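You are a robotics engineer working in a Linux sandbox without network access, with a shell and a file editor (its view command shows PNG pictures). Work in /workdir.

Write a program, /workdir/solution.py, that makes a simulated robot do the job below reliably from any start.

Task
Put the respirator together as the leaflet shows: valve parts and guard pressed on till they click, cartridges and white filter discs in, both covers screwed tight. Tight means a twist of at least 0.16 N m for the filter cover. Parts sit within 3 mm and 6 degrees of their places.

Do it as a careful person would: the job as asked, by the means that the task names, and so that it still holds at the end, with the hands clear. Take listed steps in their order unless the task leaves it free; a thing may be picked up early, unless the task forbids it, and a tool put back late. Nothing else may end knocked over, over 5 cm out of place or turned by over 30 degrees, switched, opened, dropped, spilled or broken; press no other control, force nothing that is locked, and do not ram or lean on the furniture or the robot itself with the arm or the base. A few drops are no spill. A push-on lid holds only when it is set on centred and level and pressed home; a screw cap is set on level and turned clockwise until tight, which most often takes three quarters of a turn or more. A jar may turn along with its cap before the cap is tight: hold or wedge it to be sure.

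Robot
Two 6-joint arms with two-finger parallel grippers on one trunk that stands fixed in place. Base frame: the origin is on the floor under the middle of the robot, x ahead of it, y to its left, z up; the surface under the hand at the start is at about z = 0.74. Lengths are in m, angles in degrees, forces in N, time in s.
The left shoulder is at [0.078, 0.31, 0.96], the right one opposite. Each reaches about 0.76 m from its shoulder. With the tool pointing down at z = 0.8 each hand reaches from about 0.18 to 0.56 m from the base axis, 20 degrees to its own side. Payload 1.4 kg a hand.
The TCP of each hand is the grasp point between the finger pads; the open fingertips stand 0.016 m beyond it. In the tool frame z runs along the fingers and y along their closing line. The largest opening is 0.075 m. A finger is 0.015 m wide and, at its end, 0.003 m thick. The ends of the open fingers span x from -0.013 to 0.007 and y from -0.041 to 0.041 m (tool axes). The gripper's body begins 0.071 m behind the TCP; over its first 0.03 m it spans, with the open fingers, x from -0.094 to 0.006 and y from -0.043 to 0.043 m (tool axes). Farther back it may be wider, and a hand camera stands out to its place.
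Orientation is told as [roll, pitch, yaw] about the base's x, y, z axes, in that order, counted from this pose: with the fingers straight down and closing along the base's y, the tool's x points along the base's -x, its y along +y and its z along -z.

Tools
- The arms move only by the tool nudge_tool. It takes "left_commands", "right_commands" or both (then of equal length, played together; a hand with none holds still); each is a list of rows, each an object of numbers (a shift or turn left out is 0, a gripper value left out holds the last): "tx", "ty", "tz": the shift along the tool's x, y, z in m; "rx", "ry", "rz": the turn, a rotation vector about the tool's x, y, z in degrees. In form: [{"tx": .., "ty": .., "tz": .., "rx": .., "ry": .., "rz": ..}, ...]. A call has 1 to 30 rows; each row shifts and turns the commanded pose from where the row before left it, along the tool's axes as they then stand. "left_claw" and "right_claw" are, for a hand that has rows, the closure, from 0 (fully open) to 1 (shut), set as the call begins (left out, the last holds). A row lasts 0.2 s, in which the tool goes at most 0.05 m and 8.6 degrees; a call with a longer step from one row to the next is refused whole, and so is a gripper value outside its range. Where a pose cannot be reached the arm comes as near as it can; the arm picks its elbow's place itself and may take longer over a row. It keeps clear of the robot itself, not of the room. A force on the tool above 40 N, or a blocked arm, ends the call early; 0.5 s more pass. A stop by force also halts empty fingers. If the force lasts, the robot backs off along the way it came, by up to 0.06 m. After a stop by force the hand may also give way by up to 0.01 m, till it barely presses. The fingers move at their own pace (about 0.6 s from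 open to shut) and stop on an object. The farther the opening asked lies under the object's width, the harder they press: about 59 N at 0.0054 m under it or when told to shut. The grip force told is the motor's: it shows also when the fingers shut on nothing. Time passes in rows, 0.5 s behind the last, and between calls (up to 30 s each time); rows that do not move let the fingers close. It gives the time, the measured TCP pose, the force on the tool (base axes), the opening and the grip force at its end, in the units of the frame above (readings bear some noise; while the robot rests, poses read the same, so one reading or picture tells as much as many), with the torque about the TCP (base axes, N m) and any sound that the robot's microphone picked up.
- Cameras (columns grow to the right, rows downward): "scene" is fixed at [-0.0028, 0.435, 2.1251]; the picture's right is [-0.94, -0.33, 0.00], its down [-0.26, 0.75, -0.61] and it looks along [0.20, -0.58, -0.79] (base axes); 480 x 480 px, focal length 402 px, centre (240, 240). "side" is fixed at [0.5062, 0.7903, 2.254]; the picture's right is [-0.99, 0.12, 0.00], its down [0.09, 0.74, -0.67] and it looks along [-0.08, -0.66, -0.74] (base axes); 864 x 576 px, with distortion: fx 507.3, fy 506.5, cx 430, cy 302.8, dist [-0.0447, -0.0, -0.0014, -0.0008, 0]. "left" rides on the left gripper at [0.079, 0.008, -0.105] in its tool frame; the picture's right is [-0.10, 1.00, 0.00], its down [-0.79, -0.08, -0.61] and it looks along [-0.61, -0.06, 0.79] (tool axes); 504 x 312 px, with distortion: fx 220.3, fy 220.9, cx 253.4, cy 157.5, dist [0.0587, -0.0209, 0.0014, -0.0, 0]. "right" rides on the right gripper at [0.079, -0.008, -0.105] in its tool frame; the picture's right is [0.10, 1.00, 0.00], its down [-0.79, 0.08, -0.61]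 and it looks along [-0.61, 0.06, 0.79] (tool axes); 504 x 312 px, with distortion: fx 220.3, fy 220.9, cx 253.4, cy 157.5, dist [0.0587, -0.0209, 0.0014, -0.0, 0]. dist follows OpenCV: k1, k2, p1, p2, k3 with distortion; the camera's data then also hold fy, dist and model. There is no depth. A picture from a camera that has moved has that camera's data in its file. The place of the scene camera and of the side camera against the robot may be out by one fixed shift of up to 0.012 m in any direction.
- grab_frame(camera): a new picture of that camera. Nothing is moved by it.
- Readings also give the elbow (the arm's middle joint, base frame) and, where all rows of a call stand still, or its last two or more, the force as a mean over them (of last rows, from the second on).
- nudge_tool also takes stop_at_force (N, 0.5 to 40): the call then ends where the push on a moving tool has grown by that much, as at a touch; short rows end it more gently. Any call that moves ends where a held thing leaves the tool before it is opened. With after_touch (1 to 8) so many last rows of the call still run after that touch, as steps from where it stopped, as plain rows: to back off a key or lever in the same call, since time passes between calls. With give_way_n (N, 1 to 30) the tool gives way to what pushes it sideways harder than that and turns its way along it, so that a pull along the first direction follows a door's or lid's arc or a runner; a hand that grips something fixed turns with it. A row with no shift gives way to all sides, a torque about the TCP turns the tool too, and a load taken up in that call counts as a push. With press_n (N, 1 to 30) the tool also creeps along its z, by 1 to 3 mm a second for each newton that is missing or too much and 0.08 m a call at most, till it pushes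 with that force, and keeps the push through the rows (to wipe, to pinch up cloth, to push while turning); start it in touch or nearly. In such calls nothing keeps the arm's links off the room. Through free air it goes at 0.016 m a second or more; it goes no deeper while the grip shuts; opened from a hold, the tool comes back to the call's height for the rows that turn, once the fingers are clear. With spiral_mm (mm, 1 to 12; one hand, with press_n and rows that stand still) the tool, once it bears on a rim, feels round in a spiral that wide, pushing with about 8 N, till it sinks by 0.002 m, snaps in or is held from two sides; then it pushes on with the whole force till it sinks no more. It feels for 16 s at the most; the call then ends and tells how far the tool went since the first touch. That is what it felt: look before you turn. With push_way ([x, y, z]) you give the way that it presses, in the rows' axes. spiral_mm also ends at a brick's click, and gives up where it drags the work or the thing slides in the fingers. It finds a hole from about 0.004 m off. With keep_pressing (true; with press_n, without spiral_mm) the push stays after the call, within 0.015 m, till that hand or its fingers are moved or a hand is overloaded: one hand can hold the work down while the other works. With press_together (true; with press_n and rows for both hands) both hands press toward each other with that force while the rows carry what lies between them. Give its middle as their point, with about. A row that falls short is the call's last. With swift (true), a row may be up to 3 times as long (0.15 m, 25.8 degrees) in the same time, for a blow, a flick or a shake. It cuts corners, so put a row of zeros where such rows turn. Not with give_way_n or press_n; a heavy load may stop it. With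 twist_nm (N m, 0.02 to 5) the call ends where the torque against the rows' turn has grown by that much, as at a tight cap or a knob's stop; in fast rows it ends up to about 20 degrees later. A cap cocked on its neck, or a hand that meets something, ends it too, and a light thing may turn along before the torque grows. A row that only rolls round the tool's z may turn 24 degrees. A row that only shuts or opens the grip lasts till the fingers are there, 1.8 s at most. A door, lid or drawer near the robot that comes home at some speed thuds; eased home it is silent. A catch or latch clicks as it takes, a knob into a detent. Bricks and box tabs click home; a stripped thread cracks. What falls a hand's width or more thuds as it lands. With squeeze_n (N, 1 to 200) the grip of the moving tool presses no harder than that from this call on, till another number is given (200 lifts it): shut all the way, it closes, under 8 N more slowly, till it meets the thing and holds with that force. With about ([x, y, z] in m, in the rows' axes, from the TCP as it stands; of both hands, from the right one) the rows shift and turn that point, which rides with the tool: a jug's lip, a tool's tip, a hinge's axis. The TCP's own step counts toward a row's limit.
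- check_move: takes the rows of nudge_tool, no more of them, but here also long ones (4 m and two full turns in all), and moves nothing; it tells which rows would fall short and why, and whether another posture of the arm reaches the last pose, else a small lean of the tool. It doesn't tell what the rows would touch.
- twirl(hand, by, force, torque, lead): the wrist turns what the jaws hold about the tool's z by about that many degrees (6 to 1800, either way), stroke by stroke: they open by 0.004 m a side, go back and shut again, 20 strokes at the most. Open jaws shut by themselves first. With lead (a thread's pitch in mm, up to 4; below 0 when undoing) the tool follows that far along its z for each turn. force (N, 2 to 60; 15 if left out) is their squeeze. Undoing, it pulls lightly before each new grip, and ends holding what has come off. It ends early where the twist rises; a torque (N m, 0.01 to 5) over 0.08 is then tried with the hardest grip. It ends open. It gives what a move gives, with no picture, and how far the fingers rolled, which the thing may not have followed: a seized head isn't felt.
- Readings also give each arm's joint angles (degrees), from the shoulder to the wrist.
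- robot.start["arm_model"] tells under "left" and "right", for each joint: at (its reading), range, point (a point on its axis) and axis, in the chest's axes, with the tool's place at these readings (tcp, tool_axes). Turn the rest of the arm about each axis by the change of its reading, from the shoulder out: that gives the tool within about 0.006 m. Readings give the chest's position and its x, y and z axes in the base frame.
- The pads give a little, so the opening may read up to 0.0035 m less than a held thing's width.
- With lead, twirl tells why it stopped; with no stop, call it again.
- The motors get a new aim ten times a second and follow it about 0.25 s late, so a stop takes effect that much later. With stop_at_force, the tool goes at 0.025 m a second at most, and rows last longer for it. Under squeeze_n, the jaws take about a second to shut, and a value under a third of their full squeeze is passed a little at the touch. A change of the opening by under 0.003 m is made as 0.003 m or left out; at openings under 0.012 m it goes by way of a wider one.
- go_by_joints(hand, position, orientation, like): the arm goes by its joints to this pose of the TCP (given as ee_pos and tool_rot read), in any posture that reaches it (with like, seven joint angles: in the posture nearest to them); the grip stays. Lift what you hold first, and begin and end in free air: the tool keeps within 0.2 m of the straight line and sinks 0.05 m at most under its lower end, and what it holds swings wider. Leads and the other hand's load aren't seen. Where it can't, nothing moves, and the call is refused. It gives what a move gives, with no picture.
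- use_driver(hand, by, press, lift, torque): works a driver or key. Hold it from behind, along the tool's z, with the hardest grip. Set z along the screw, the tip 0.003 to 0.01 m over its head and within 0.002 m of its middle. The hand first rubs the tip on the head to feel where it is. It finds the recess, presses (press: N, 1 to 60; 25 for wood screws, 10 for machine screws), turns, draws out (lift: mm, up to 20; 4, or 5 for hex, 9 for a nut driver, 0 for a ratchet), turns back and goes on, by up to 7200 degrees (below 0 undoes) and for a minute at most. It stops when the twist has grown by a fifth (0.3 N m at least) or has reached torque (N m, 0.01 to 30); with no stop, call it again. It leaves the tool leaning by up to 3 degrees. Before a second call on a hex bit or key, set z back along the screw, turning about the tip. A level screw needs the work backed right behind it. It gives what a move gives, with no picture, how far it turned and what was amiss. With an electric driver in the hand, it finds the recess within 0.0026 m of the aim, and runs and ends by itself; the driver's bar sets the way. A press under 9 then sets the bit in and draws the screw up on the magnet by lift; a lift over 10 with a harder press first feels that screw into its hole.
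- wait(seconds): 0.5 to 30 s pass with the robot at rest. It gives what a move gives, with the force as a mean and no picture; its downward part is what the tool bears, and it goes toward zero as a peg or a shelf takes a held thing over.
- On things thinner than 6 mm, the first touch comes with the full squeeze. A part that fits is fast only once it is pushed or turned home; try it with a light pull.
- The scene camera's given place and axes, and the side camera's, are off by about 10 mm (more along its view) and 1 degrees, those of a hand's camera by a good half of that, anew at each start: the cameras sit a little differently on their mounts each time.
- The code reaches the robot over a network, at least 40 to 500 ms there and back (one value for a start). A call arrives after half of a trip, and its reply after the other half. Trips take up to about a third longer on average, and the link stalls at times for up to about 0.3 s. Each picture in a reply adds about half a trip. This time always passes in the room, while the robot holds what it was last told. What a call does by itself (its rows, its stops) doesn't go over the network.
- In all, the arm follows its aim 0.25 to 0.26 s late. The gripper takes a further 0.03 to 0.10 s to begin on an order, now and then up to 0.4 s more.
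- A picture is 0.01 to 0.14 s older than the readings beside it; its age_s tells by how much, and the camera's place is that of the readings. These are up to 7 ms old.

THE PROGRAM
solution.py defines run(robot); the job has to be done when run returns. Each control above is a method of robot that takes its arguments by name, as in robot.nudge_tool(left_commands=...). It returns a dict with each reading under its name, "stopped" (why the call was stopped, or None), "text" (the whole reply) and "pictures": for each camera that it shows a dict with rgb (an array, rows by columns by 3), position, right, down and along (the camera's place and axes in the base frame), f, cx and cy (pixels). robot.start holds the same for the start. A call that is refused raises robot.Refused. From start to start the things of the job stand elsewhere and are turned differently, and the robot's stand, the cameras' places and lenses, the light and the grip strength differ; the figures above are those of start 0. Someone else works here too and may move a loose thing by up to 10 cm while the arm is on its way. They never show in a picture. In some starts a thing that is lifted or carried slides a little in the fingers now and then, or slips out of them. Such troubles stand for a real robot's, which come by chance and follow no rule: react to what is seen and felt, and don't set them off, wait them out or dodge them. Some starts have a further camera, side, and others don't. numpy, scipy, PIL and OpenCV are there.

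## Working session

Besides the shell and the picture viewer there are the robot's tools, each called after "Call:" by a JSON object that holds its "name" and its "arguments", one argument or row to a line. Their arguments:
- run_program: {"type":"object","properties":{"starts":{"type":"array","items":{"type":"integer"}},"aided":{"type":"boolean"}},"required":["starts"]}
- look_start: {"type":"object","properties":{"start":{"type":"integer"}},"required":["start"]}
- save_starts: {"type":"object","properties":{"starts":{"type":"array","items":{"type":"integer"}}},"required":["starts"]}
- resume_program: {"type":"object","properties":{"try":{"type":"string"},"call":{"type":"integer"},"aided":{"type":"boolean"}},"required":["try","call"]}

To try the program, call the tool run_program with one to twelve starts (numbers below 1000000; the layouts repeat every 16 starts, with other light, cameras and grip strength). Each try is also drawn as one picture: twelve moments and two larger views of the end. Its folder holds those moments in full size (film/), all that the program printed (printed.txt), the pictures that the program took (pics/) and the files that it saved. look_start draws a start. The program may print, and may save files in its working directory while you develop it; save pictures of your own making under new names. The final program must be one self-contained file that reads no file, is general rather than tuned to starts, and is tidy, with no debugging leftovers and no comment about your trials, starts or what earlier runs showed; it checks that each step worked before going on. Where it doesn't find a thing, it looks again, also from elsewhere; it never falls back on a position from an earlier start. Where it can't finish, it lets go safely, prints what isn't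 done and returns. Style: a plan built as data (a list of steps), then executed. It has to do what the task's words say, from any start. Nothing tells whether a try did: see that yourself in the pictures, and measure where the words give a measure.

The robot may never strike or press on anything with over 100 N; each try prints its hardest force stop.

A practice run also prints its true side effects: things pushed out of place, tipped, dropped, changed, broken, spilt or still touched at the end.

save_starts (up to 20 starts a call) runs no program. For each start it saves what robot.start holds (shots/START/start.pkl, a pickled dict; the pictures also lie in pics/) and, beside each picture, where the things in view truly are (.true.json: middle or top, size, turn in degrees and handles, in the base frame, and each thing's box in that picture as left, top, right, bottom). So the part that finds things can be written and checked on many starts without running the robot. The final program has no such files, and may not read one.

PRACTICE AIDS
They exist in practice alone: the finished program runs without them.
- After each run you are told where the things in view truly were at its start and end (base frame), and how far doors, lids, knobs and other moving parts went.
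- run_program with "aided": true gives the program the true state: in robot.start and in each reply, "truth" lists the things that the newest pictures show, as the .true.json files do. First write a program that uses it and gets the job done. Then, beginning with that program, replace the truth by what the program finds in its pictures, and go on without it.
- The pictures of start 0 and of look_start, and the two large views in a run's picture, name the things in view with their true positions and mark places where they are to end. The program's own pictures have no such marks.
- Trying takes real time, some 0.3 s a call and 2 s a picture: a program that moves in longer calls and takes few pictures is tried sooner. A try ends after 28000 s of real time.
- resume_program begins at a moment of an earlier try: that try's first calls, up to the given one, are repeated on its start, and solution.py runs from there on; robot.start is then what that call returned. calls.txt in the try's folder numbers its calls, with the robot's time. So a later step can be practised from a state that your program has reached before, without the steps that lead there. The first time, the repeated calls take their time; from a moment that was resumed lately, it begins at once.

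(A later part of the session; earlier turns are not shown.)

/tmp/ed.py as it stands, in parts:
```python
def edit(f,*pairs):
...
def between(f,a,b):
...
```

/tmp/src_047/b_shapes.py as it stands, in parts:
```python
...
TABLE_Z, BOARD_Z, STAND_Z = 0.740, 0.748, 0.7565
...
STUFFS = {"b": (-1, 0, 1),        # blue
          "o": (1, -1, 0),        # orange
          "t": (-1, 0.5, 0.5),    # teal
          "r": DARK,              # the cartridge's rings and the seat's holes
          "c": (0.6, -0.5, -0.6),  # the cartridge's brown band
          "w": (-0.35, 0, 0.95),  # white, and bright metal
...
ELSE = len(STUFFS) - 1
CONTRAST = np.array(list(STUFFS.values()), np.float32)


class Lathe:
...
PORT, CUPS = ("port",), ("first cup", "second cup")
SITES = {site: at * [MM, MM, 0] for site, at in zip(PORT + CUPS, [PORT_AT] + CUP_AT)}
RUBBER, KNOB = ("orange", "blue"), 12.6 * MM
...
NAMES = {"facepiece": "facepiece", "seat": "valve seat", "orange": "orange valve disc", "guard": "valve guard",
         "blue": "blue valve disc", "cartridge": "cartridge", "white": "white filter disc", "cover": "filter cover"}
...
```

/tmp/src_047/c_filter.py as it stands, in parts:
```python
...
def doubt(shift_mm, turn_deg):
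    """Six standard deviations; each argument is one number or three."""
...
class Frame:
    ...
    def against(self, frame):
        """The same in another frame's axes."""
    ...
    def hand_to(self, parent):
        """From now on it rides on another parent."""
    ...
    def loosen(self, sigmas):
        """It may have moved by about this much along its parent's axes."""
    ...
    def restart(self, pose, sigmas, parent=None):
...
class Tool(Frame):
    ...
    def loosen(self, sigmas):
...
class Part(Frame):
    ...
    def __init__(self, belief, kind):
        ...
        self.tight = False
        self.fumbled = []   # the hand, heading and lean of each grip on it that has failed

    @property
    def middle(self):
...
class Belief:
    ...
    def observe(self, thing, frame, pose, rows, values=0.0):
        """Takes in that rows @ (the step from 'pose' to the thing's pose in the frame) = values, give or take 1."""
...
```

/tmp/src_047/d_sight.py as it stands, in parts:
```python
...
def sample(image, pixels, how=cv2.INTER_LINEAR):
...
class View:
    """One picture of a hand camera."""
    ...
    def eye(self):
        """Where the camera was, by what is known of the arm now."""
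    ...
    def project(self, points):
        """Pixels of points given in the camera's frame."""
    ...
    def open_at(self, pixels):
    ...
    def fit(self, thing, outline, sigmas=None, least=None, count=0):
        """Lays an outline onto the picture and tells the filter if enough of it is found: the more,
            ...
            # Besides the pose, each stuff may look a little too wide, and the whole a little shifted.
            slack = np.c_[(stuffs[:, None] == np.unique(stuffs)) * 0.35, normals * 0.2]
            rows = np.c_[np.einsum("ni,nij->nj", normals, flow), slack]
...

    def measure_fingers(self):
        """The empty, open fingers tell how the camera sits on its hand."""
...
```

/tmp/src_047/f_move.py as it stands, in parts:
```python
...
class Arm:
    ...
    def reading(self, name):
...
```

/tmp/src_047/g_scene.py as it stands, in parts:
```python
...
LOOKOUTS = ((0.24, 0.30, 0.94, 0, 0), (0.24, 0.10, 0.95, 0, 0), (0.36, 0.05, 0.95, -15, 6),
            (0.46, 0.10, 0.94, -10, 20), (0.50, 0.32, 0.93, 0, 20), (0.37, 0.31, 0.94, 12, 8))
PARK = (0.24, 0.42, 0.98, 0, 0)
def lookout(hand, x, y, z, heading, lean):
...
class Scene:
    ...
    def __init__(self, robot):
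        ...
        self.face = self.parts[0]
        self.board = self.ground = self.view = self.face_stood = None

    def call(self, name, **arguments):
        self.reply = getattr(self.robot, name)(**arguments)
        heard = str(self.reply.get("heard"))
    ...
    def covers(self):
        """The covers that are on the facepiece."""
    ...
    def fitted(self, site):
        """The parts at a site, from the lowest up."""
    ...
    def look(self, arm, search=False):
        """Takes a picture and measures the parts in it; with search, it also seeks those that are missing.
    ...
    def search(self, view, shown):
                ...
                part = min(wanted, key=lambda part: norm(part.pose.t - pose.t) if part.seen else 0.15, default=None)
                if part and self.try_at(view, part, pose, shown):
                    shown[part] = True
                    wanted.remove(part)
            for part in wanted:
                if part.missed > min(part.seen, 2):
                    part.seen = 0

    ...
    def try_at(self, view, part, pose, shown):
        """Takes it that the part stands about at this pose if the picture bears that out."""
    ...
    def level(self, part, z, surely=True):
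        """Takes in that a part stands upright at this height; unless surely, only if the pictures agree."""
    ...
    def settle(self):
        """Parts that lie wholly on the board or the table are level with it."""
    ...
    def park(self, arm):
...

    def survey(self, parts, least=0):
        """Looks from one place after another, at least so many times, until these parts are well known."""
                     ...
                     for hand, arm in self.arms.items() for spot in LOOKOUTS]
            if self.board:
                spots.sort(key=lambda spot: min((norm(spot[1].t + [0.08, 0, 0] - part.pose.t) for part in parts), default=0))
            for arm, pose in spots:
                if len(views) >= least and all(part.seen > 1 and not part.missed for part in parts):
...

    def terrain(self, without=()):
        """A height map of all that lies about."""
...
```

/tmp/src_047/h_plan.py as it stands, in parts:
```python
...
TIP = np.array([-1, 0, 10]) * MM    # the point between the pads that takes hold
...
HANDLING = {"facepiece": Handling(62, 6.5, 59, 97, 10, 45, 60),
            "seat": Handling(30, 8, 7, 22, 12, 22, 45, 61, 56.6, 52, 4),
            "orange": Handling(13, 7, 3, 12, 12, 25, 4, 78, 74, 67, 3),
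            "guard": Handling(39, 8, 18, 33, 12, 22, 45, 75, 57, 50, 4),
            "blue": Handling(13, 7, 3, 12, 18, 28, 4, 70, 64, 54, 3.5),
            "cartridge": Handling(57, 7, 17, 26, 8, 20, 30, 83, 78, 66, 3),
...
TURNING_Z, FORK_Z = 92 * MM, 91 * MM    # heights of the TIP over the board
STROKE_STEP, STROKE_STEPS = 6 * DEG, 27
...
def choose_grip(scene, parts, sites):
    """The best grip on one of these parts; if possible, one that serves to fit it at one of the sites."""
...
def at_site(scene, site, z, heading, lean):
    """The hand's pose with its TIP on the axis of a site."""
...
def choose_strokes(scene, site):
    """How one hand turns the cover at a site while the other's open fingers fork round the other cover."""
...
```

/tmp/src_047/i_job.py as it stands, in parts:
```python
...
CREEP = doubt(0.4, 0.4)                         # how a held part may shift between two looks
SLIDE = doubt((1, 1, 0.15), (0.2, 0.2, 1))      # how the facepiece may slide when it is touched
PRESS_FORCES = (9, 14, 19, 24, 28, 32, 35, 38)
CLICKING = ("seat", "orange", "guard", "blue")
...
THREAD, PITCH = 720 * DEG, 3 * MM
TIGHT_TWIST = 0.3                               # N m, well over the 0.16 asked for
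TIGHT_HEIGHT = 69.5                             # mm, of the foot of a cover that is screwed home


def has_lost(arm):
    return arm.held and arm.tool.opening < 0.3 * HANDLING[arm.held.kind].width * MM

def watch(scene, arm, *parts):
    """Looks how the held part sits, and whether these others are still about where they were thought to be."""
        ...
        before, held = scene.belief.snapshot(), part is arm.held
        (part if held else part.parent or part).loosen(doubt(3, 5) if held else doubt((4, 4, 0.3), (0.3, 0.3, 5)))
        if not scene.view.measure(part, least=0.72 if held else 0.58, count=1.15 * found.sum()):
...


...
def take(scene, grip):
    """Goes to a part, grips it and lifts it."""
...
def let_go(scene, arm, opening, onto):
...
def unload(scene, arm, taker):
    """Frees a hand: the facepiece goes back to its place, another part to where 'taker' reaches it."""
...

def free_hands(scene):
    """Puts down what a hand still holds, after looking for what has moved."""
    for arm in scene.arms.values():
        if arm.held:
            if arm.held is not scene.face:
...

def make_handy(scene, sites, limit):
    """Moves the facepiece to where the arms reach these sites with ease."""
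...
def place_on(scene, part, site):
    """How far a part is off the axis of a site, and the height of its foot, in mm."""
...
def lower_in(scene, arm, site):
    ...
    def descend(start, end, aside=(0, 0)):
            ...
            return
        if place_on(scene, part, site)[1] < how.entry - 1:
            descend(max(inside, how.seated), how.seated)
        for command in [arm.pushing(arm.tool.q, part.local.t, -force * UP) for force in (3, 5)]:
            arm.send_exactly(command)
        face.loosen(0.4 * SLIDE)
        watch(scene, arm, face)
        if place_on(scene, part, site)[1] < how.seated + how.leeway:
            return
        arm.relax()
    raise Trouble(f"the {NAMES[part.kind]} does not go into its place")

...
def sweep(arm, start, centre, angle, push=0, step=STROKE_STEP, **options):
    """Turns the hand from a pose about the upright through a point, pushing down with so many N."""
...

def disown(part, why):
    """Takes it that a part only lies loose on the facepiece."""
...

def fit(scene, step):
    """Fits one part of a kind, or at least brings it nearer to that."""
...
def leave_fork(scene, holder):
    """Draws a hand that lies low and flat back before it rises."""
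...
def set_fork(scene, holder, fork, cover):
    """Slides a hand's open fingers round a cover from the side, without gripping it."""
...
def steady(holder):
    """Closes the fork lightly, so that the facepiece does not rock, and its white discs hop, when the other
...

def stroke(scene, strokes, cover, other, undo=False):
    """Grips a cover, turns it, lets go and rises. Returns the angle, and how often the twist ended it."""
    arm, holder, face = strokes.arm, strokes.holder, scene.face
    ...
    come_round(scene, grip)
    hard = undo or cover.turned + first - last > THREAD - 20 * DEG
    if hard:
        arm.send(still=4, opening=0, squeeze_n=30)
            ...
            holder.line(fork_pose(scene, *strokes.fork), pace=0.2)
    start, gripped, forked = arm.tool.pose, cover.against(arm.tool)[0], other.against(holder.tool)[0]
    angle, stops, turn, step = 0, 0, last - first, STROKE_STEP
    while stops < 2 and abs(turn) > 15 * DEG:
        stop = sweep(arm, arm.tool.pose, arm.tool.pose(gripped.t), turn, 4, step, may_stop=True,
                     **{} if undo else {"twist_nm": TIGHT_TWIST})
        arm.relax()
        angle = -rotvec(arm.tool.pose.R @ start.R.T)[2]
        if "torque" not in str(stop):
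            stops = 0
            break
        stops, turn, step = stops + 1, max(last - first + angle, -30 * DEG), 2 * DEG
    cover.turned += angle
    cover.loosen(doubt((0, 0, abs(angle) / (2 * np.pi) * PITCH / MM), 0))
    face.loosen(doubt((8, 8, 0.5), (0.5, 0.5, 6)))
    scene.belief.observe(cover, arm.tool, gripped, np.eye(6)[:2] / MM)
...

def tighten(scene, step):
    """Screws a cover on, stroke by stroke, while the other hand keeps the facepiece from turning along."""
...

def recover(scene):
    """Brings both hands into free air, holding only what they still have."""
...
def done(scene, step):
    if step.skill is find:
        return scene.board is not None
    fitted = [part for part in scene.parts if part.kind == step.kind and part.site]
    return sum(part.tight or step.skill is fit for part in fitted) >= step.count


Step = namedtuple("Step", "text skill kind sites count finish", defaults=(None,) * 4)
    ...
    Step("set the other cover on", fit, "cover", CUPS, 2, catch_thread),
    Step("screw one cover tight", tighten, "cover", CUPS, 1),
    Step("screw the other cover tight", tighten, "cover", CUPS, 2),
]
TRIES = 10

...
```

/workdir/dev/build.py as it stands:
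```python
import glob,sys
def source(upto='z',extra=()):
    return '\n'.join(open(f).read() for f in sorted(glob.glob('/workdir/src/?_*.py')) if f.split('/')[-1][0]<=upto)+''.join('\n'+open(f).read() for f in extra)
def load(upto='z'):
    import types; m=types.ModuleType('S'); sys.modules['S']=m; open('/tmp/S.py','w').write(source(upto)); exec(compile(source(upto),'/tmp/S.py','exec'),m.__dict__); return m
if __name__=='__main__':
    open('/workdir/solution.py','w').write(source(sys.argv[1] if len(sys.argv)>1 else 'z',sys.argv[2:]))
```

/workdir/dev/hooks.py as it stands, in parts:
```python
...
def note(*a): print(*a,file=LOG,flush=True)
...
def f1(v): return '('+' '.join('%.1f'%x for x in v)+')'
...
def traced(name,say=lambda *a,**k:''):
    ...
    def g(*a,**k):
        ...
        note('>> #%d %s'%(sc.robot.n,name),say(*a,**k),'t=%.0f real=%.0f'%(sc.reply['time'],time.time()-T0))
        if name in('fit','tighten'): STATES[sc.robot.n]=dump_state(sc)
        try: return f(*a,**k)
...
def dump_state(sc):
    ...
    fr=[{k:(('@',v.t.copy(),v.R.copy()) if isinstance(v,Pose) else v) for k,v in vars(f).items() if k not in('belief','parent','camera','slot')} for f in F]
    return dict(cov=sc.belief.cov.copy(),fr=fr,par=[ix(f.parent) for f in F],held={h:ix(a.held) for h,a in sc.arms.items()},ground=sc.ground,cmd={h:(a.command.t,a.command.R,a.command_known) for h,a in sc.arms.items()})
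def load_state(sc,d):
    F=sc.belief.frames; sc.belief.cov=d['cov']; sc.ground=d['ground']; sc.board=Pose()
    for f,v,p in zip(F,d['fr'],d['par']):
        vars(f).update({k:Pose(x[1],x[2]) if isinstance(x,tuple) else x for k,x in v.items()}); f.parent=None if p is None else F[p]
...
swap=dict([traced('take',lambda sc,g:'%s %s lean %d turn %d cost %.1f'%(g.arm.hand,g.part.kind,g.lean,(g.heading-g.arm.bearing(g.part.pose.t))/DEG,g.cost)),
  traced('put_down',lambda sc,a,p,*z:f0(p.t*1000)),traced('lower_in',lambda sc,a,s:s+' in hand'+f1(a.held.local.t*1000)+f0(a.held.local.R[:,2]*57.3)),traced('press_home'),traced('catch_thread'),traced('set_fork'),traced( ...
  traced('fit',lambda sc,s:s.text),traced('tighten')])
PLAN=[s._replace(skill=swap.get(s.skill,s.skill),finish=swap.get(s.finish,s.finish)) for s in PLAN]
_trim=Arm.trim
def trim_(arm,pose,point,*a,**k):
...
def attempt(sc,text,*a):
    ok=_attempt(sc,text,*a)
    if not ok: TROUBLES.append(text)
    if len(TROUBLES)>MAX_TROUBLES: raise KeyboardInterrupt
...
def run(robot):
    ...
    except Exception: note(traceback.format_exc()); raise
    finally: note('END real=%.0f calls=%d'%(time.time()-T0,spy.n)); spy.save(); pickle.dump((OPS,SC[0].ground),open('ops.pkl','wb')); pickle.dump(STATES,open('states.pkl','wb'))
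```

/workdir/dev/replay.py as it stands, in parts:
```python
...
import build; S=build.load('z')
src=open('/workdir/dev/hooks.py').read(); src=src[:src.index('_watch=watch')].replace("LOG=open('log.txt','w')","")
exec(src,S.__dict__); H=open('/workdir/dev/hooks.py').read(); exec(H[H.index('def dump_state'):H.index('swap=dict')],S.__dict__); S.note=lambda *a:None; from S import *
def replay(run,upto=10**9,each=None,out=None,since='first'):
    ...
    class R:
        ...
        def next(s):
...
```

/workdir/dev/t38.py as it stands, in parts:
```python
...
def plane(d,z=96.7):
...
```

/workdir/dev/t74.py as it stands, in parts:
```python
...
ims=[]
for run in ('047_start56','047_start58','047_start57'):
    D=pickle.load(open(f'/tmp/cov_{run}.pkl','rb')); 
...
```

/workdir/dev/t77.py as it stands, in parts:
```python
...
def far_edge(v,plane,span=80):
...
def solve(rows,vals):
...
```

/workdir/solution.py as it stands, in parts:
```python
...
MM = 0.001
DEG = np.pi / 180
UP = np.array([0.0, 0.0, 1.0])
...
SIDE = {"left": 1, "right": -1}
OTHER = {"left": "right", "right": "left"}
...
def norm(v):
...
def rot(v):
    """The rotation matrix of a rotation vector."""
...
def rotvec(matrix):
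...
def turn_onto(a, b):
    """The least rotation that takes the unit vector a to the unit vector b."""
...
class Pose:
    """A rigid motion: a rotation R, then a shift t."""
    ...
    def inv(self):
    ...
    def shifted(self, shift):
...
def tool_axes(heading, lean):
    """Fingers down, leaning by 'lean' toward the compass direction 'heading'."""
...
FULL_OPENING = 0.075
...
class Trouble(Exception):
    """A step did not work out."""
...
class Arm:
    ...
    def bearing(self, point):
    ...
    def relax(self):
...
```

```bash
cd /workdir/src; python3 - <<'E'
import sys; sys.path.insert(0,'../dev')
from ed import *
edit('b_shapes.py',
('''CONTRAST = np.array(list(STUFFS.values()), np.float32)
''','''CONTRAST = np.array(list(STUFFS.values()), np.float32)
BLOOM = np.array([1.0 if stuff in "bo" else 0.35 for stuff in STUFFS])     # by how many pixels it may look too wide
'''))
edit('c_filter.py',
('''        self.fumbled = []   # the hand, heading and lean of each grip on it that has failed
''','''        self.fumbled = []   # the hand, heading and lean of each grip on it that has failed
        self.relaid = 0     # how often it had to be laid anew
'''))
edit('d_sight.py',
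('''(stuffs[:, None] == np.unique(stuffs)) * 0.35, normals''','''(stuffs[:, None] == np.unique(stuffs)) * BLOOM[stuffs, None], normals'''),
('''    def measure_fingers(self):''','''    def far_edge(self, plane):
        """Where a white disc round the origin of a plane shows its far edge: the directions of those points,
        their distances in mm, and the direction of sight."""
        sight = np.arctan2(*-plane.inv().t[1::-1])
        angles, radii = sight + np.arange(-80, 81, 2) * DEG, np.arange(21, 35, 0.1)
        ways = np.c_[np.cos(angles), np.sin(angles), 0 * angles]
        pixels = self.project(plane(ways[:, None] * radii[:, None] * MM))
        colours = gaussian_filter1d(sample(self.rgb, pixels, cv2.INTER_CUBIC), 3, axis=1)
        each, edge = np.arange(len(ways)), np.gradient(colours.min(2), axis=1)[:, 14:-16].argmin(1) + 14
        red, green, blue = colours[each, edge - 13].T
        beyond = colours[each[:, None], edge[:, None] + np.arange(16), 2].min(1)
        good = self.open_at(pixels).all(1) & (red > 0.8 * green) & (beyond < 0.62 * blue)
        return ways[good, :2], radii[edge[good]], np.array([np.cos(sight), np.sin(sight)])

    def measure_fingers(self):'''))
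edit('g_scene.py',
('''(0.50, 0.32, 0.93, 0, 20), (0.37, 0.31, 0.94, 12, 8))''','''(0.50, 0.32, 0.93, 0, 20), (0.37, 0.31, 0.94, 12, 8),
            (0.33, 0.45, 0.95, 12, 4))'''),
('''        self.board = self.ground = self.view = self.face_stood = None
''','''        self.board = self.ground = self.view = self.face_stood = None
        self.hints = []     # kinds of parts, with places where something like them has shown
        self.checked = -1   # how many covers were tight when the white discs were last found centred
'''),
('''                if part and self.try_at(view, part, pose, shown):
                    shown[part] = True
                    wanted.remove(part)
''','''                if part and self.try_at(view, part, pose, shown):
                    shown[part] = True
                    wanted.remove(part)
                elif part and np.mean(view.found.get(part, 0)) > 0.55:
                    self.hints.append((kind, pose.t))
'''),
(between('g_scene.py','    def survey(self','    def terrain'),'''    def vantage(self, place, turn):
        """The arm nearest to a place, and a pose from which it has a good view of it."""
        arm = min(self.arms.values(), key=lambda arm: arm.distance(place))
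        heading = arm.bearing(place)
        x, y = arm.pivot + min(arm.distance(place) - 0.03, 0.46) * np.array([np.cos(heading), np.sin(heading)])
        return arm, arm.raised(Pose([max(x, 0.24), y, 0.93], tool_axes(heading - SIDE[arm.hand] * turn, 0)))

    def viewpoints(self, wanted):
        """Arms and poses to look from for the parts that are still wanted(): first over the places where they
        were seen last or where something like them has shown, then from the nearest lookouts."""
        visited = []
        for x_off, y_off, z_off in ((0, 0, 0), (0.03, 0.07, -0.02), (-0.02, -0.05, -0.02)):
            spots = [(arm, lookout(hand, *spot).shifted([x_off, y_off * SIDE[hand], z_off]))
                     for hand, arm in self.arms.items() for spot in LOOKOUTS]
            while spots:
                places = [part.pose.t for part in wanted() if part.pose.t.any()] if self.board else []
                hints = [place for kind, place in self.hints if self.board and kind in (part.kind for part in wanted())]
                leads = [(sum(norm(place - each) < 0.04 for each in visited), place) for place in places + hints[::-1]]
                visits, place = min(leads, key=lambda lead: lead[0], default=(2, None))
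                if visits < 2 and len(visited) < 12:
                    visited.append(place)
                    yield self.vantage(place, visits * 40 * DEG)
                else:
                    spots.sort(key=lambda spot: min((norm(spot[1].t + [0.08, 0, 0] - each) for each in places), default=0))
                    yield spots.pop(0)

    def survey(self, parts, least=0):
        """Looks from one place after another, at least so many times, until these parts are well known."""
        def wanted():
            return [part for part in parts if part.seen < 2 or part.missed]

        views, viewpoints = [], self.viewpoints(wanted)
        while len(views) < least or wanted():
            arm, pose = next(viewpoints, (None, None))
            if not arm:
                break
            self.park(self.arms[OTHER[arm.hand]])
            arm.travel(pose, opening=None if arm.held else FULL_OPENING * (pose.t[0] < 0.3))
            self.look(arm, search=True)
            views.append(self.view)
        lost = [NAMES[part.kind] for part in parts if not part.seen]
        if lost:
            raise Trouble("cannot find the " + " or the ".join(lost))
        self.hints = [hint for hint in self.hints if least]
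        return views

'''))
edit('h_plan.py',
('61, 56.6, 52, 4)','62, 58.4, 52, 4)'),('78, 74, 67, 3)','78, 73, 67, 3)'),('75, 57, 50, 4)','75, 56.2, 50, 4)'),('70, 64, 54, 3.5)','70, 61.6, 54, 3.5)'))
edit('i_job.py',
('''SLIDE = doubt''','''SLIP = doubt((2, 1, 3), (3, 8, 3))              # how it may slip in the fingers
SLIDE = doubt'''),
('''loosen(doubt(3, 5) if held else''','''loosen(SLIP if held else'''),
('''TIGHT_HEIGHT = 69.5                             # mm, of the foot of a cover that is screwed home
''','''TIGHT_HEIGHT = 69.5                             # mm, of the foot of a cover that is screwed home
FORK_GIVE = 7 * MM                              # how far the other hand gives way under the twist of a tight cover
WHITE_TOP, WHITE_RADIUS = 98.1, 27.5            # mm, of a white disc's edge as it shows from above
BARE_OFF, COVERED_OFF, TIGHT_OFF = 1.5, 2.2, 2.6    # mm that a white disc may lie off, with room for later shifts
'''),
('''        if place_on(scene, part, site)[1] < how.entry - 1:
            descend(max(inside, how.seated), how.seated)
        for command in [arm.pushing(arm.tool.q, part.local.t, -force * UP) for force in (3, 5)]:
            arm.send_exactly(command)
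        face.loosen(0.4 * SLIDE)
        watch(scene, arm, face)
        if place_on(scene, part, site)[1] < how.seated + how.leeway:
            return
        arm.relax()
''','''        entered = place_on(scene, part, site)[1] < how.entry - 1
        if entered:
            descend(max(inside, how.seated), how.seated)
        if entered or part.kind not in RUBBER:
            for command in [arm.pushing(arm.tool.q, part.local.t, -force * UP) for force in (3, 5)]:
                arm.send_exactly(command)
            face.loosen(0.4 * SLIDE)
            watch(scene, arm, face)
        height = place_on(scene, part, site)[1]
        if height < how.seated + how.leeway:
            return
        if part.kind in RUBBER and 1 < abs(height - how.entry) < 6:     # it stands on the pin, which tells its height
            part.loosen(doubt(2, 0))
            scene.belief.observe(part, face, Pose(UP * how.entry * MM, part.against(face)[0].R), np.eye(6)[2:3] / (0.6 * MM))
            watch(scene, arm, face)
        arm.relax()
'''),
(between('i_job.py','def disown(','def fit(scene'),'''def disown(part, why, sigmas=doubt(4, 6)):
    """Takes it that a part only lies loose on the facepiece."""
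    part.hand_to(None)
    part.loosen(sigmas)
    part.site, part.firm = None, False
    raise Trouble(f"the {NAMES[part.kind]} {why}")


def sight_white(scene, site):
    """Sights the far edge of the white disc at a site from three sides; under a cover, through its windows."""
    face, cover = scene.face, next((cover for cover in scene.covers if cover.site == site), None)
    place = face.pose(SITES[site])
    arm = min(scene.arms.values(), key=lambda arm: arm.distance(place))
    scene.park(scene.arms[OTHER[arm.hand]])
    poses = [at_site(scene, site, 128 * MM, arm.bearing(place) + turn * DEG, 20 if cover and cover.tight else 10)
             for turn in range(-70, 71, 10)]
    poses = [pose for pose in (arm.raised(pose, 0) for pose in poses) if arm.slack(pose) > 1]
    if not poses:
        raise Trouble("no view of the white filter disc")
    sights = []
    for pose in poses[0], poses[len(poses) // 2], poses[-1]:
        arm.travel(pose, opening=FULL_OPENING)
        arm.line(pose, pace=0.5)
        watch(scene, arm, cover or face)
        top = SITES[site] + UP * WHITE_TOP * MM
        if cover:
            top = cover.local.t + UP * ((WHITE_TOP - TIGHT_HEIGHT) * MM - max(THREAD - cover.turned, 0) / (2 * np.pi) * PITCH)
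        sights.append(scene.view.far_edge(face.against(arm.tool.camera)[0] @ Pose(top)))
    arm.rise()
    return sights


def white_offset(sights):
    """How far a white disc lies off its site, in mm along the facepiece's x and y. Besides, it may look too wide,
    and too far along the sight, in all sights or in one."""
    rows = np.vstack([np.c_[3 * ways, np.full(len(ways), 0.4), np.outer(ways @ along, np.r_[0.7, 0.35 * own])]
                      for (ways, _, along), own in zip(sights, np.eye(len(sights)))])
    values = np.concatenate([radii for _, radii, _ in sights]) - WHITE_RADIUS
    solution = np.zeros(rows.shape[1])
    for scale in (3, 2, 1, 0.5, 0.35, 0.35, 0.35):
        weighted = rows.T / 0.5 ** 2 / (1 + ((values - rows @ solution) / scale) ** 2)
        solution = np.linalg.solve(weighted @ rows + np.eye(len(solution)), weighted @ values)
    return 3 * solution[:2]


def check_white(scene, white, allowed):
    """Measures where a white disc lies. One that is too far off is laid bare, to be laid anew;
    each time that happens a little more is allowed, up to the task's 3 mm."""
    site, offset = white.site, white_offset(sight_white(scene, white.site))
    white.restart(Pose(SITES[site] + np.r_[offset, HANDLING["white"].seated] * MM), doubt(0, 0), scene.face)
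    if norm(offset) > np.interp(white.relaid, [0, 6], [allowed, 3]):
        white.relaid += 1
        for cover in scene.covers:
            if cover.site == site:
                take_off(scene, cover)
        disown(white, f"lies {norm(offset):.1f} mm off the middle", doubt((2, 2, 0.3), 0.3))


def check_whites(scene, step):
    scene.survey([scene.face] + scene.covers)
    for cover in scene.covers:
        white = next(part for part in scene.fitted(cover.site) if part.kind == "white")
        check_white(scene, white, TIGHT_OFF if cover.tight else COVERED_OFF)
    scene.checked = sum(cover.tight for cover in scene.covers)


def leave_on(scene, arm, site):
    """Lets go of the part at a site and checks that it sits there."""
    part, face = arm.held, scene.face
    how = HANDLING[part.kind]
    let_go(scene, arm, min((how.width + 10) * MM, FULL_OPENING), face)
    seated = Pose(SITES[site] + UP * how.seated * MM, turn_onto(part.local.R[:, 2], UP) @ part.local.R)
    part.restart(seated, doubt((3, 3, 0.4), 0.3) if part.kind == "white" else doubt((0.6, 0.6, 3), 2), face)
    face.loosen(SLIDE)
    part.site, part.missed = site, 0
    watch(scene, arm, face)
    arm.rise()
    watch(scene, arm, face)
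    off, height = place_on(scene, part, site)
    if part.kind in CLICKING:
        part.restart(seated, doubt(0, 0), face)
    elif part.kind == "cover" and off < 4 and height < how.seated + 6:
        part.restart(seated, doubt((0.2, 0.2, 1), 0.2), face)
    elif part.kind == "white" and off < 5 and part.missed < 2:
        check_white(scene, part, BARE_OFF)
    elif part.missed > 1 or off > 2.4 or height > how.seated + how.leeway:
        disown(part, "does not sit in its place")
    else:
        part.restart(Pose([*part.local.t[:2], seated.t[2]]), doubt(0, 0), face)
    part.firm = part.kind != "cover"


'''),
('''    free_hands(scene)
    scene.survey([part for part in scene.parts if not part.site and (part.seen or part.kind in (step.kind, "facepiece"))])
    scene.settle()
''','''    scene.checked = -1
    free_hands(scene)
    scene.survey([part for part in scene.parts if not part.site and (part.seen or part.kind in (step.kind, "facepiece"))])
    scene.settle()
    for cover in scene.belief.parts if step.kind == "white" else ():
        if cover.kind == "cover" and not cover.site and cover.pose.t[2] > BOARD_Z + 0.05:
            grip = choose_grip(scene, [cover], ())
            take(scene, grip)
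            unload(scene, grip.arm, grip.arm)
'''),
('''    hard = undo or cover.turned + first - last > THREAD - 20 * DEG
''','''    hard = cover.tight if undo else cover.turned + first - last > THREAD - 20 * DEG
'''),
(between('i_job.py','    start, gripped, forked =','    cover.turned += angle'),'''    start, gripped, forked = arm.tool.pose, cover.against(arm.tool)[0], other.against(holder.tool)[0]
    braced, angle, stops, turn, step = holder.tool.pose, 0, 0, last - first, STROKE_STEP
    while stops < 2 and abs(turn) > 15 * DEG:
        stop = sweep(arm, arm.tool.pose, arm.tool.pose(gripped.t), turn, 4, step, may_stop=True,
                     **{} if undo else {"twist_nm": TIGHT_TWIST})
        arm.relax()
        angle, twisted = -rotvec(arm.tool.pose.R @ start.R.T)[2], "torque" in str(stop)
        if (twisted or stops) and abs(braced.inv()(holder.tool.pose(TIP))[1]) > FORK_GIVE:
            stops = 2
        elif twisted:
            stops, turn, step = stops + 1, max(last - first + angle, -22 * DEG), 2 * DEG
        else:
            stops = turn = 0
'''),
('''    """Grips a cover, turns it, lets go and rises. Returns the angle, and how often the twist ended it."""''',
'''    """Grips a cover, turns it, lets go and rises. Returns the angle, and the count of signs that it is tight:
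    the twist ended the turn, and then did so again or made the other hand give way."""'''),
('''    cover.turned += angle
''','''    if abs(angle) < 15 * DEG and not stops:
        raise Trouble("the hand does not turn")
    cover.turned, cover.tight = cover.turned + angle, False
'''),
(between('i_job.py','def tighten(','def recover('),'''def get_set(scene, covers):
    """Brings one hand over one of these covers. The other hand forks round the other cover, which keeps
    the facepiece from turning along."""
    free_hands(scene)
    scene.survey([scene.face] + scene.covers)
    plans = [(choose_strokes(scene, cover.site), cover) for cover in covers]
    if not any(plan[0] for plan in plans):
        make_handy(scene, CUPS, 0.44)
        raise Trouble("the facepiece had to be moved for the hands to get at the cover")
    strokes, cover = min((plan for plan in plans if plan[0]), key=lambda plan: plan[0].score)
    other = next(each for each in scene.covers if each is not cover)
    scene.park(strokes.holder)
    strokes.arm.release = FULL_OPENING
    strokes.arm.travel(at_site(scene, cover.site, TURNING_Z, strokes.first, strokes.lean), opening=FULL_OPENING)
    watch(scene, strokes.arm, cover, other)
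    set_fork(scene, strokes.holder, strokes.fork, other)
    steady(strokes.holder)
    return strokes, cover, other


def stand_down(scene, strokes):
    strokes.arm.rise()
    strokes.holder.send(still=4, opening=FULL_OPENING)
    scene.level(scene.face, BOARD_Z)
    leave_fork(scene, strokes.holder)
    scene.park(strokes.holder)


def unscrew(scene, strokes, cover, other):
    """Turns a cover back until it lies loose."""
    while cover.turned > -45 * DEG:
        stroke(scene, strokes, cover, other, undo=True)
    stand_down(scene, strokes)
    cover.hand_to(None)
    cover.loosen(doubt(1.5, 2))
    cover.site = None


def take_off(scene, cover):
    unscrew(scene, *get_set(scene, [cover]))


def tighten(scene, step):
    """Screws a cover on, stroke by stroke, until the twist is there and it sits low."""
    strokes, cover, other = get_set(scene, [cover for cover in scene.covers if not cover.tight])
    stops = 0
    while stops < 2 and cover.turned < THREAD + 400 * DEG:
        angle, stopped = stroke(scene, strokes, cover, other)
        stops = stopped and stopped + stops * (angle < 25 * DEG)
    watch(scene, strokes.arm, cover)
    cover.turned, cover.tight = min(cover.turned, THREAD), stops >= 2
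    if place_on(scene, cover, cover.site)[1] > TIGHT_HEIGHT + 3.5:
        unscrew(scene, strokes, cover, other)
        raise Trouble("the cover was not straight on its thread")
    if not cover.tight:
        raise Trouble("the cover does not come tight")
    cover.restart(Pose(SITES[cover.site] + UP * TIGHT_HEIGHT * MM), doubt((0.2, 0.2, 0.7), 0.2), scene.face)
    cover.turned = THREAD
    stand_down(scene, strokes)


'''),
('''        return scene.board is not None
''','''        return scene.board is not None
    if step.skill is check_whites:
        return scene.checked >= step.count
'''),
('''    Step("screw one cover tight", tighten, "cover", CUPS, 1),
    Step("screw the other cover tight", tighten, "cover", CUPS, 2),
]
TRIES = 10''','''    Step("see that the white discs lie centred under the covers", check_whites, count=0),
    Step("screw one cover tight", tighten, "cover", CUPS, 1),
    Step("see that the white discs have stayed centred", check_whites, count=1),
    Step("screw the other cover tight", tighten, "cover", CUPS, 2),
    Step("see that the white discs are still centred", check_whites, count=2),
]
TRIES = 12'''))
E
cd ..; python3 - <<'E'
import sys; sys.path.insert(0,'dev')
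from ed import *
edit('dev/hooks.py',
("if name in('fit','tighten'):","if name in('fit','tighten','check_whites'):"),
("traced('fit',lambda sc,s:s.text),traced('tighten')])","traced('fit',lambda sc,s:s.text),traced('tighten'),traced('check_whites'),traced('take_off')])"),
("ground=sc.ground,cmd=","ground=sc.ground,checked=sc.checked,cmd="),
("sc.board=Pose()\n","sc.board=Pose(); sc.checked=d.get('checked',-1)\n"),
("_trim=Arm.trim","""SIGHTS=[]; _far=View.far_edge; _sight=sight_white
def far_(v,plane):
    SIGHTS[-1]['views'].append(dict(plane=(plane.t,plane.R),rgb=v.rgb.astype(np.uint8),blind=v.blind,focal=v.focal,centre=v.centre,dist=v.dist,truth=SC[0].robot.seen)); return _far(v,plane)
View.far_edge=far_
def sight_white(sc,site):
    cov=[c for c in sc.covers if c.site==site]; d=dict(n=sc.robot.n,site=site,state='bare' if not cov else 'tight' if cov[0].tight else 'loose',views=[]); SIGHTS.append(d)
    r=_sight(sc,site); ps=[]
    for v in d['views']:
        for f in [t for t in v['truth'] if 'facep' in t['name']]:
            ps+=[p[:2]*1000 for p in (rot(-UP*f['yaw']*DEG)@(np.array(t['centre'])-f['centre'])-SITES[site] for t in v['truth'] if 'white filter' in t['name']) if norm(p[:2])<0.012]
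    d['true']=np.mean(ps,0) if ps else np.full(2,np.nan); x=white_offset(r)
    note('>> #%d white %s %s'%(sc.robot.n,site,d['state']),'est'+f1(x),'%.1f'%norm(x),'true'+f1(d['true']),'%.1f'%norm(d['true']),'points',[len(s[1]) for s in r]); return r
_trim=Arm.trim"""),
("pickle.dump(STATES,open('states.pkl','wb'))","pickle.dump(STATES,open('states.pkl','wb')); pickle.dump(SIGHTS,open('sights.pkl','wb'))"),
("    if not ok: TROUBLES.append(text)","    if not ok and 'white' not in text: TROUBLES.append(text)"))
E
python3 dev/build.py z dev/hooks.py; python3 -c "import ast;ast.parse(open('/workdir/solution.py').read())"; grep -n "view.found.pop" -B3 -A8 src/g_scene.py | head -5
```

```text
145-                     and view.measure(part, doubt(4, (2, 2, 4)), 0.55 if self.covers else 0.7))
146-        else:
147-            top, found = Pose(UP * HEIGHT[part.kind]), False
148:            view.found.pop(part, None)
149-            for tilt in [(0, 0), *(10 * DEG * COMPASS[::2])]:
```

```bash
cd /workdir/src; python3 - <<'E'
import sys; sys.path.insert(0,'../dev')
from ed import *
edit('g_scene.py',('''        self.hints = [hint for hint in self.hints if least]
''','''        if self.board:
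            self.hints = []
'''))
edit('i_job.py',
('def stroke(scene, strokes, cover, other, undo=False):','def stroke(scene, strokes, cover, other, hard, undo=False):'),
('''    hard = cover.tight if undo else cover.turned + first - last > THREAD - 20 * DEG
''',''),
('''    while cover.turned > -45 * DEG:
        stroke(scene, strokes, cover, other, undo=True)
''','''    hard = cover.turned > 90 * DEG
    while cover.turned > -45 * DEG:
        stroke(scene, strokes, cover, other, hard, undo=True)
        hard = False
'''),
('''        angle, stopped = stroke(scene, strokes, cover, other)
''','''        angle, stopped = stroke(scene, strokes, cover, other, cover.turned + strokes.first - strokes.last > THREAD - 20 * DEG)
'''),
('''    cover.turned, cover.tight = min(cover.turned, THREAD), stops >= 2
''','''    cover.turned = min(cover.turned, THREAD)
'''),
('''    if not cover.tight:
        raise Trouble("the cover does not come tight")''','''    if stops < 2:
        raise Trouble("the cover does not come tight")'''),
('''    cover.turned = THREAD
    stand_down''','''    cover.turned, cover.tight = THREAD, True
    stand_down'''))
E
cd ..; sed -i "s/traced('stroke',lambda sc,s,c,o,\*\*k:/traced('stroke',lambda sc,s,c,o,h,**k:/" dev/hooks.py; python3 dev/build.py z dev/hooks.py; cd dev; export OMP_NUM_THREADS=1; cat > t78.py <<'E'
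from replay import *
sc=replay('047_start56',1050,None,None,1048)
for site in CUPS:
    place=sc.face.pose(SITES[site]); arm=min(sc.arms.values(), key=lambda arm: arm.distance(place)); print(site,arm.hand,arm.distance(place))
    for lean in (10,20):
        poses=[at_site(sc,site,128*MM,arm.bearing(place)+t*DEG,lean) for t in range(-70,71,10)]
        print([int(arm.slack(p)) for p in poses],[int(arm.slack(arm.raised(p,0))) for p in poses],[int(arm.slack(arm.raised(p))) for p in poses])
for p in ([0.404,-0.454,0.75],[0.65,0.1,0.75],[0.2,0.0,.75],[.22,.3,.75],[.6,-.5,.75]):
    for t in (0,40*DEG):
        arm,pose=sc.vantage(np.array(p),t); print(p,arm.hand,pose.t.round(3),int(arm.slack(pose)),'lean %.0f'%np.degrees(np.arccos(-pose.R[2,2])))
print([int(a.slack(lookout(h,*LOOKOUTS[-1]))) for h,a in sc.arms.items()])
E
python3 t78.py
```

```text
first cup left 0.4328165065008308
[26, 27, 29, 30, 31, 32, 32, 33, 32, 32, 31, 30, 29, 28, 26] [26, 27, 29, 30, 31, 32, 32, 33, 32, 32, 31, 30, 29, 28, 26] [20, 22, 24, 25, 26, 27, 27, 27, 27, 27, 26, 25, 24, 22, 21]
[31, 35, 39, 43, 46, 48, 49, 49, 49, 48, 46, 43, 39, 35, 31] [31, 35, 39, 43, 46, 48, 49, 49, 49, 48, 46, 43, 39, 35, 31] [25, 30, 34, 37, 40, 42, 43, 44, 43, 42, 40, 37, 34, 30, 25]
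second cup right 0.4253320117225358
[29, 31, 32, 33, 34, 35, 36, 36, 36, 35, 34, 33, 32, 31, 29] [29, 31, 32, 33, 34, 35, 36, 36, 36, 35, 34, 33, 32, 31, 29] [24, 25, 27, 28, 29, 30, 30, 30, 30, 30, 29, 28, 27, 25, 24]
[34, 38, 42, 46, 49, 51, 52, 52, 52, 51, 49, 46, 42, 38, 34] [34, 38, 42, 46, 49, 51, 52, 52, 52, 51, 49, 46, 42, 38, 34] [29, 33, 37, 40, 43, 45, 46, 47, 46, 45, 43, 40, 37, 33, 28]
[0.404, -0.454, 0.75] right [ 0.4 -0.4  0.9] 22 lean 0
[0.404, -0.454, 0.75] right [ 0.4 -0.4  0.9] 23 lean 0
[0.65, 0.1, 0.75] left [0.5 0.2 0.9] 6 lean 6
[0.65, 0.1, 0.75] left [0.5 0.2 0.9] 5 lean 4
[0.2, 0.0, 0.75] left [0.2 0.  0.9] 21 lean 0
[0.2, 0.0, 0.75] left [0.2 0.  0.9] 22 lean 0
[0.22, 0.3, 0.75] left [0.2 0.3 0.9] 25 lean 0
[0.22, 0.3, 0.75] left [0.2 0.3 0.9] 25 lean 0
[0.6, -0.5, 0.75] right [ 0.5 -0.5  0.9] 7 lean 6
[0.6, -0.5, 0.75] right [ 0.5 -0.5  0.9] 8 lean 4
[23, 25]
```

```bash
cd /workdir/dev; cat > x_undo.py <<'E'
_cw=check_white; FORCED=[]
def check_white(sc,white,allowed):
    if sc.checked==1 and all(c.tight for c in sc.covers) and not FORCED: FORCED.append(1); white.relaid=0; allowed=0
    return _cw(sc,white,allowed)
_sweep=sweep
def sweep(arm,start,centre,angle,push=0,step=STROKE_STEP,**o):
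    if angle>60*DEG and push and arm.reading('grip_force')>18:
        for tw in (0.12,0.17,0.22,0.28):
            p=arm.tool.pose; why=_sweep(arm,p,centre,20*DEG,push,2*DEG,may_stop=True,twist_nm=tw); arm.relax(); angle-=rotvec(arm.tool.pose.R@p.R.T)[2]
            note('>> #%d undo test'%arm.scene.robot.n,tw,str(why)[:60]); watch(arm.scene,arm,*arm.scene.covers)
            if not why: break
        start=arm.tool.pose
    return _sweep(arm,start,centre,angle,push,step,**o)
E
python3 res.py 047_start56 1048 x_undo.py
```

```text
(no output)
```

Call:
{"name": "resume_program", "arguments": {
  "try": "047_start56",
  "call": 1048,
  "aided": true
}}

```text
start 56: the program ran to its end; ended at 3437 s after 1748 calls; force stops 0; side effects: none; picture: runs/048_start56/film.png
truly, at the start (base frame, m): respirator facepiece middle [0.443, -0.118, 0.787], turned -178.0 degrees; filter cartridge middle [0.52, 0.127, 0.761], turned -48.0 degrees; white filter disc middle [0.37, 0.165, 0.758], turned -90.0 degrees; filter cartridge middle [0.277, -0.37, 0.761], turned 174.0 degrees; white filter disc middle [0.37, -0.365, 0.758], turned -90.0 degrees; valve seat middle [0.325, -0.025, 0.761], turned -90.0 degrees; orange valve disc middle [0.32, -0.1, 0.754], turned -90.0 degrees; valve guard middle [0.325, -0.175, 0.765], turned -90.0 degrees; blue valve disc middle [0.299, -0.243, 0.754], turned 105.0 degrees; filter cover middle [0.534, 0.25, 0.762], turned 47.0 degrees; blue valve disc middle [0.577, -0.078, 0.752], turned 105.0 degrees; filter cover middle [0.566, -0.422, 0.762], turned 96.0 degrees; respirator board middle [0.42, -0.1, 0.748], turned -90.0 degrees; respirator leaflet middle [0.713, -0.103, 0.873], turned -88.0 degrees
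truly, at the end (base frame, m): respirator facepiece middle [0.427, -0.017, 0.787], turned 76.0 degrees; filter cartridge middle [0.429, 0.032, 0.827], turned -92.0 degrees; white filter disc middle [0.429, 0.031, 0.843], turned -142.0 degrees; filter cartridge middle [0.405, -0.061, 0.827], turned -159.0 degrees; white filter disc middle [0.404, -0.061, 0.843], turned -71.0 degrees; valve seat middle [0.477, -0.03, 0.811], turned 148.0 degrees; orange valve disc middle [0.477, -0.03, 0.821], turned 137.0 degrees; valve guard middle [0.477, -0.03, 0.815], turned 170.0 degrees; blue valve disc middle [0.406, -0.062, 0.808], turned 48.0 degrees; filter cover middle [0.429, 0.032, 0.834], turned 161.0 degrees; blue valve disc middle [0.429, 0.032, 0.808], turned 153.0 degrees; filter cover middle [0.406, -0.062, 0.834], turned -137.0 degrees; respirator board middle [0.42, -0.1, 0.748], turned -90.0 degrees
see that the white discs lie centred under the covers: the white filter disc lies 2.5 mm off the middle
see that the white discs lie centred under the covers: the white filter disc lies 2.6 mm off the middle
see that the white discs are still centred: the white filter disc lies 0.3 mm off the middle
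The respirator is put together.
```

```bash
cd /workdir; grep -E '^(>>|!!)|heard|REFUSED|END' runs/048_start56/log.txt | cut -c1-170
```

```text
>> #0 check_whites  t=1125 real=1043
>> #16 white first cup loose est(-2.3 1.0) 2.5 true(-2.2 1.9) 2.9 points [37, 30, 47]
>> #16 take_off  t=1163 real=1063
>> #19 set_fork  t=1167 real=1066
>> #38 stroke left lean 4 162 deg, turned 44 fork 76 t=1192 real=1082
!! #76 check_whites: the white filter disc lies 2.5 mm off the middle
>> #76 recover  t=1246 real=1158
>> #76 fit lay a white disc on the other cartridge t=1246 real=1158
>> #78 take right cover lean 8 turn 10 cost 20.7 t=1254 real=1162
>> #113 put_down (396 -179 776) t=1290 real=1191
>> #134 take left white lean 10 turn 0 cost 6.5 t=1320 real=1221
>> #161 lower_in first cup in hand(-1.2 -0.1 13.1)(-10 1 -56) t=1351 real=1248
>> #211 white first cup bare est(-0.5 -0.1) 0.5 true(0.6 0.4) 0.7 points [81, 71, 81]
>> #211 fit set the other cover on t=1411 real=1298
>> #213 take right cover lean 8 turn -20 cost 7.5 t=1418 real=1302
>> #251 lower_in first cup in hand(2.6 0.0 28.7)(-8 -0 -57) t=1456 real=1331
>> #299 catch_thread  t=1498 real=1381
>> #310 check_whites  t=1511 real=1399
>> #326 white first cup loose est(0.8 0.4) 0.9 true(0.4 1.3) 1.3 points [44, 43, 48]
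>> #342 white second cup loose est(0.4 2.6) 2.6 true(-0.4 3.4) 3.5 points [48, 49, 54]
>> #342 take_off  t=1587 real=1444
>> #345 set_fork  t=1592 real=1448
>> #361 stroke right lean 0 162 deg, turned 44 fork 76 t=1615 real=1465
!! #397 check_whites: the white filter disc lies 2.6 mm off the middle
>> #397 recover  t=1666 real=1548
>> #397 fit lay a white disc on the other cartridge t=1666 real=1548
>> #398 take right cover lean 8 turn 0 cost 20.5 t=1666 real=1549
>> #432 put_down (399 -180 778) t=1702 real=1580
>> #452 take right white lean 10 turn 0 cost 6.4 t=1725 real=1605
>> #481 lower_in second cup in hand(-0.8 0.0 13.5)(-10 -1 -56) t=1756 real=1628
>> #518 white second cup bare est(-0.2 1.5) 1.5 true(0.2 1.3) 1.3 points [25, 81, 81]
>> #518 fit set the other cover on t=1806 real=1669
>> #519 take right cover lean 8 turn -20 cost 6.7 t=1806 real=1670
>> #555 lower_in second cup in hand(1.5 -0.1 28.7)(-8 0 -57) t=1844 real=1702
>> #610 catch_thread  t=1890 real=1767
>> #621 check_whites  t=1903 real=1785
>> #637 white first cup loose est(0.7 0.0) 0.7 true(1.1 -0.9) 1.4 points [47, 43, 50]
>> #653 white second cup loose est(0.0 1.5) 1.5 true(0.2 1.3) 1.3 points [45, 50, 46]
>> #653 tighten  t=1979 real=1830
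>> #657 set_fork  t=1994 real=1840
>> #680 stroke left lean 0 162 deg, turned 44 fork 76 t=2024 real=1861
>> #709 stroke left lean 0 162 deg, turned 205 fork 76 t=2057 real=1923
>> #742 stroke left lean 0 162 deg, turned 367 fork 76 t=2096 real=1996
>> #770 stroke left lean 0 162 deg, turned 528 fork 76 t=2133 real=2067
>> #803 stroke left lean 0 162 deg, turned 690 fork 76 t=2173 real=2148
>> #848 check_whites  t=2235 real=2251
>> #863 white first cup tight est(-0.0 -0.1) 0.1 true(0.2 -0.2) 0.3 points [56, 48, 28]
>> #879 white second cup loose est(0.4 1.5) 1.6 true(0.5 1.8) 1.9 points [47, 49, 50]
>> #879 tighten  t=2305 real=2294
>> #882 set_fork  t=2309 real=2298
>> #897 stroke right lean 0 162 deg, turned 44 fork 76 t=2332 real=2315
>> #928 stroke right lean 0 162 deg, turned 205 fork 76 t=2365 real=2380
>> #957 stroke right lean 0 162 deg, turned 366 fork 76 t=2401 real=2448
>> #989 stroke right lean 0 162 deg, turned 528 fork 76 t=2439 real=2518
>> #1016 stroke right lean 0 162 deg, turned 689 fork 76 t=2473 real=2581
>> #1064 check_whites  t=2535 real=2682
>> #1080 white first cup tight est(0.1 -0.2) 0.3 true(1.2 -1.0) 1.5 points [52, 43, 20]
>> #1080 take_off  t=2572 real=2706
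>> #1083 set_fork  t=2577 real=2710
>> #1101 stroke left lean 0 162 deg, turned 720 fork 76 t=2602 real=2730
>> #1128 undo test 0.12 stopped in row 3 (left hand): the torque grew by the amount 
>> #1132 undo test 0.17 stopped in row 3 (left hand): the torque grew by the amount 
>> #1136 undo test 0.22 stopped in row 3 (left hand): the torque grew by the amount 
>> #1140 undo test 0.28 stopped in row 3 (left hand): the torque grew by the amount 
>> #1153 stroke left lean 0 162 deg, turned 558 fork 76 t=2658 real=2838
>> #1183 stroke left lean 0 162 deg, turned 397 fork 76 t=2695 real=2906
>> #1209 stroke left lean 0 162 deg, turned 235 fork 76 t=2729 real=2970
>> #1243 stroke left lean 0 162 deg, turned 74 fork 76 t=2768 real=3042
!! #1279 check_whites: the white filter disc lies 0.3 mm off the middle
>> #1279 recover  t=2820 real=3120
>> #1279 fit lay a white disc on the other cartridge t=2820 real=3120
>> #1280 take left cover lean 8 turn 0 cost 20.5 t=2820 real=3121
>> #1321 put_down (416 181 778) t=2860 real=3155
>> #1339 take left white lean 10 turn 0 cost 6.7 t=2881 real=3178
>> #1363 lower_in first cup in hand(1.3 -0.4 14.5)(-10 2 -56) t=2908 real=3200
>> #1405 white first cup bare est(-0.7 -0.8) 1.0 true(0.3 -0.1) 0.3 points [77, 57, 69]
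>> #1405 fit set the other cover on t=2962 real=3242
>> #1406 take left cover lean 8 turn 0 cost 6.7 t=2962 real=3243
>> #1439 lower_in first cup in hand(-0.5 0.0 27.8)(-8 0 -57) t=2996 real=3271
>> #1504 catch_thread  t=3050 real=3338
>> #1515 check_whites  t=3063 real=3357
>> #1530 white first cup loose est(-0.3 -1.0) 1.0 true(-0.5 -1.0) 1.1 points [43, 41, 50]
>> #1546 white second cup tight est(0.2 0.6) 0.6 true(0.1 1.4) 1.4 points [51, 28, 16]
>> #1546 tighten  t=3130 real=3395
>> #1550 set_fork  t=3144 real=3404
>> #1566 stroke left lean 0 162 deg, turned 44 fork 76 t=3168 real=3420
>> #1591 stroke left lean 0 162 deg, turned 205 fork 76 t=3197 real=3476
>> #1621 stroke left lean 0 162 deg, turned 366 fork 76 t=3234 real=3548
>> #1651 stroke left lean 0 162 deg, turned 528 fork 76 t=3272 real=3617
>> #1678 stroke left lean 0 162 deg, turned 689 fork 76 t=3307 real=3684
>> #1715 check_whites  t=3360 real=3764
>> #1731 white first cup tight est(0.2 -0.2) 0.3 true(-0.9 -0.6) 1.1 points [58, 45, 29]
>> #1747 white second cup tight est(0.5 0.6) 0.7 true(-0.3 1.4) 1.4 points [49, 28, 21]
END real=3811 calls=1748
```

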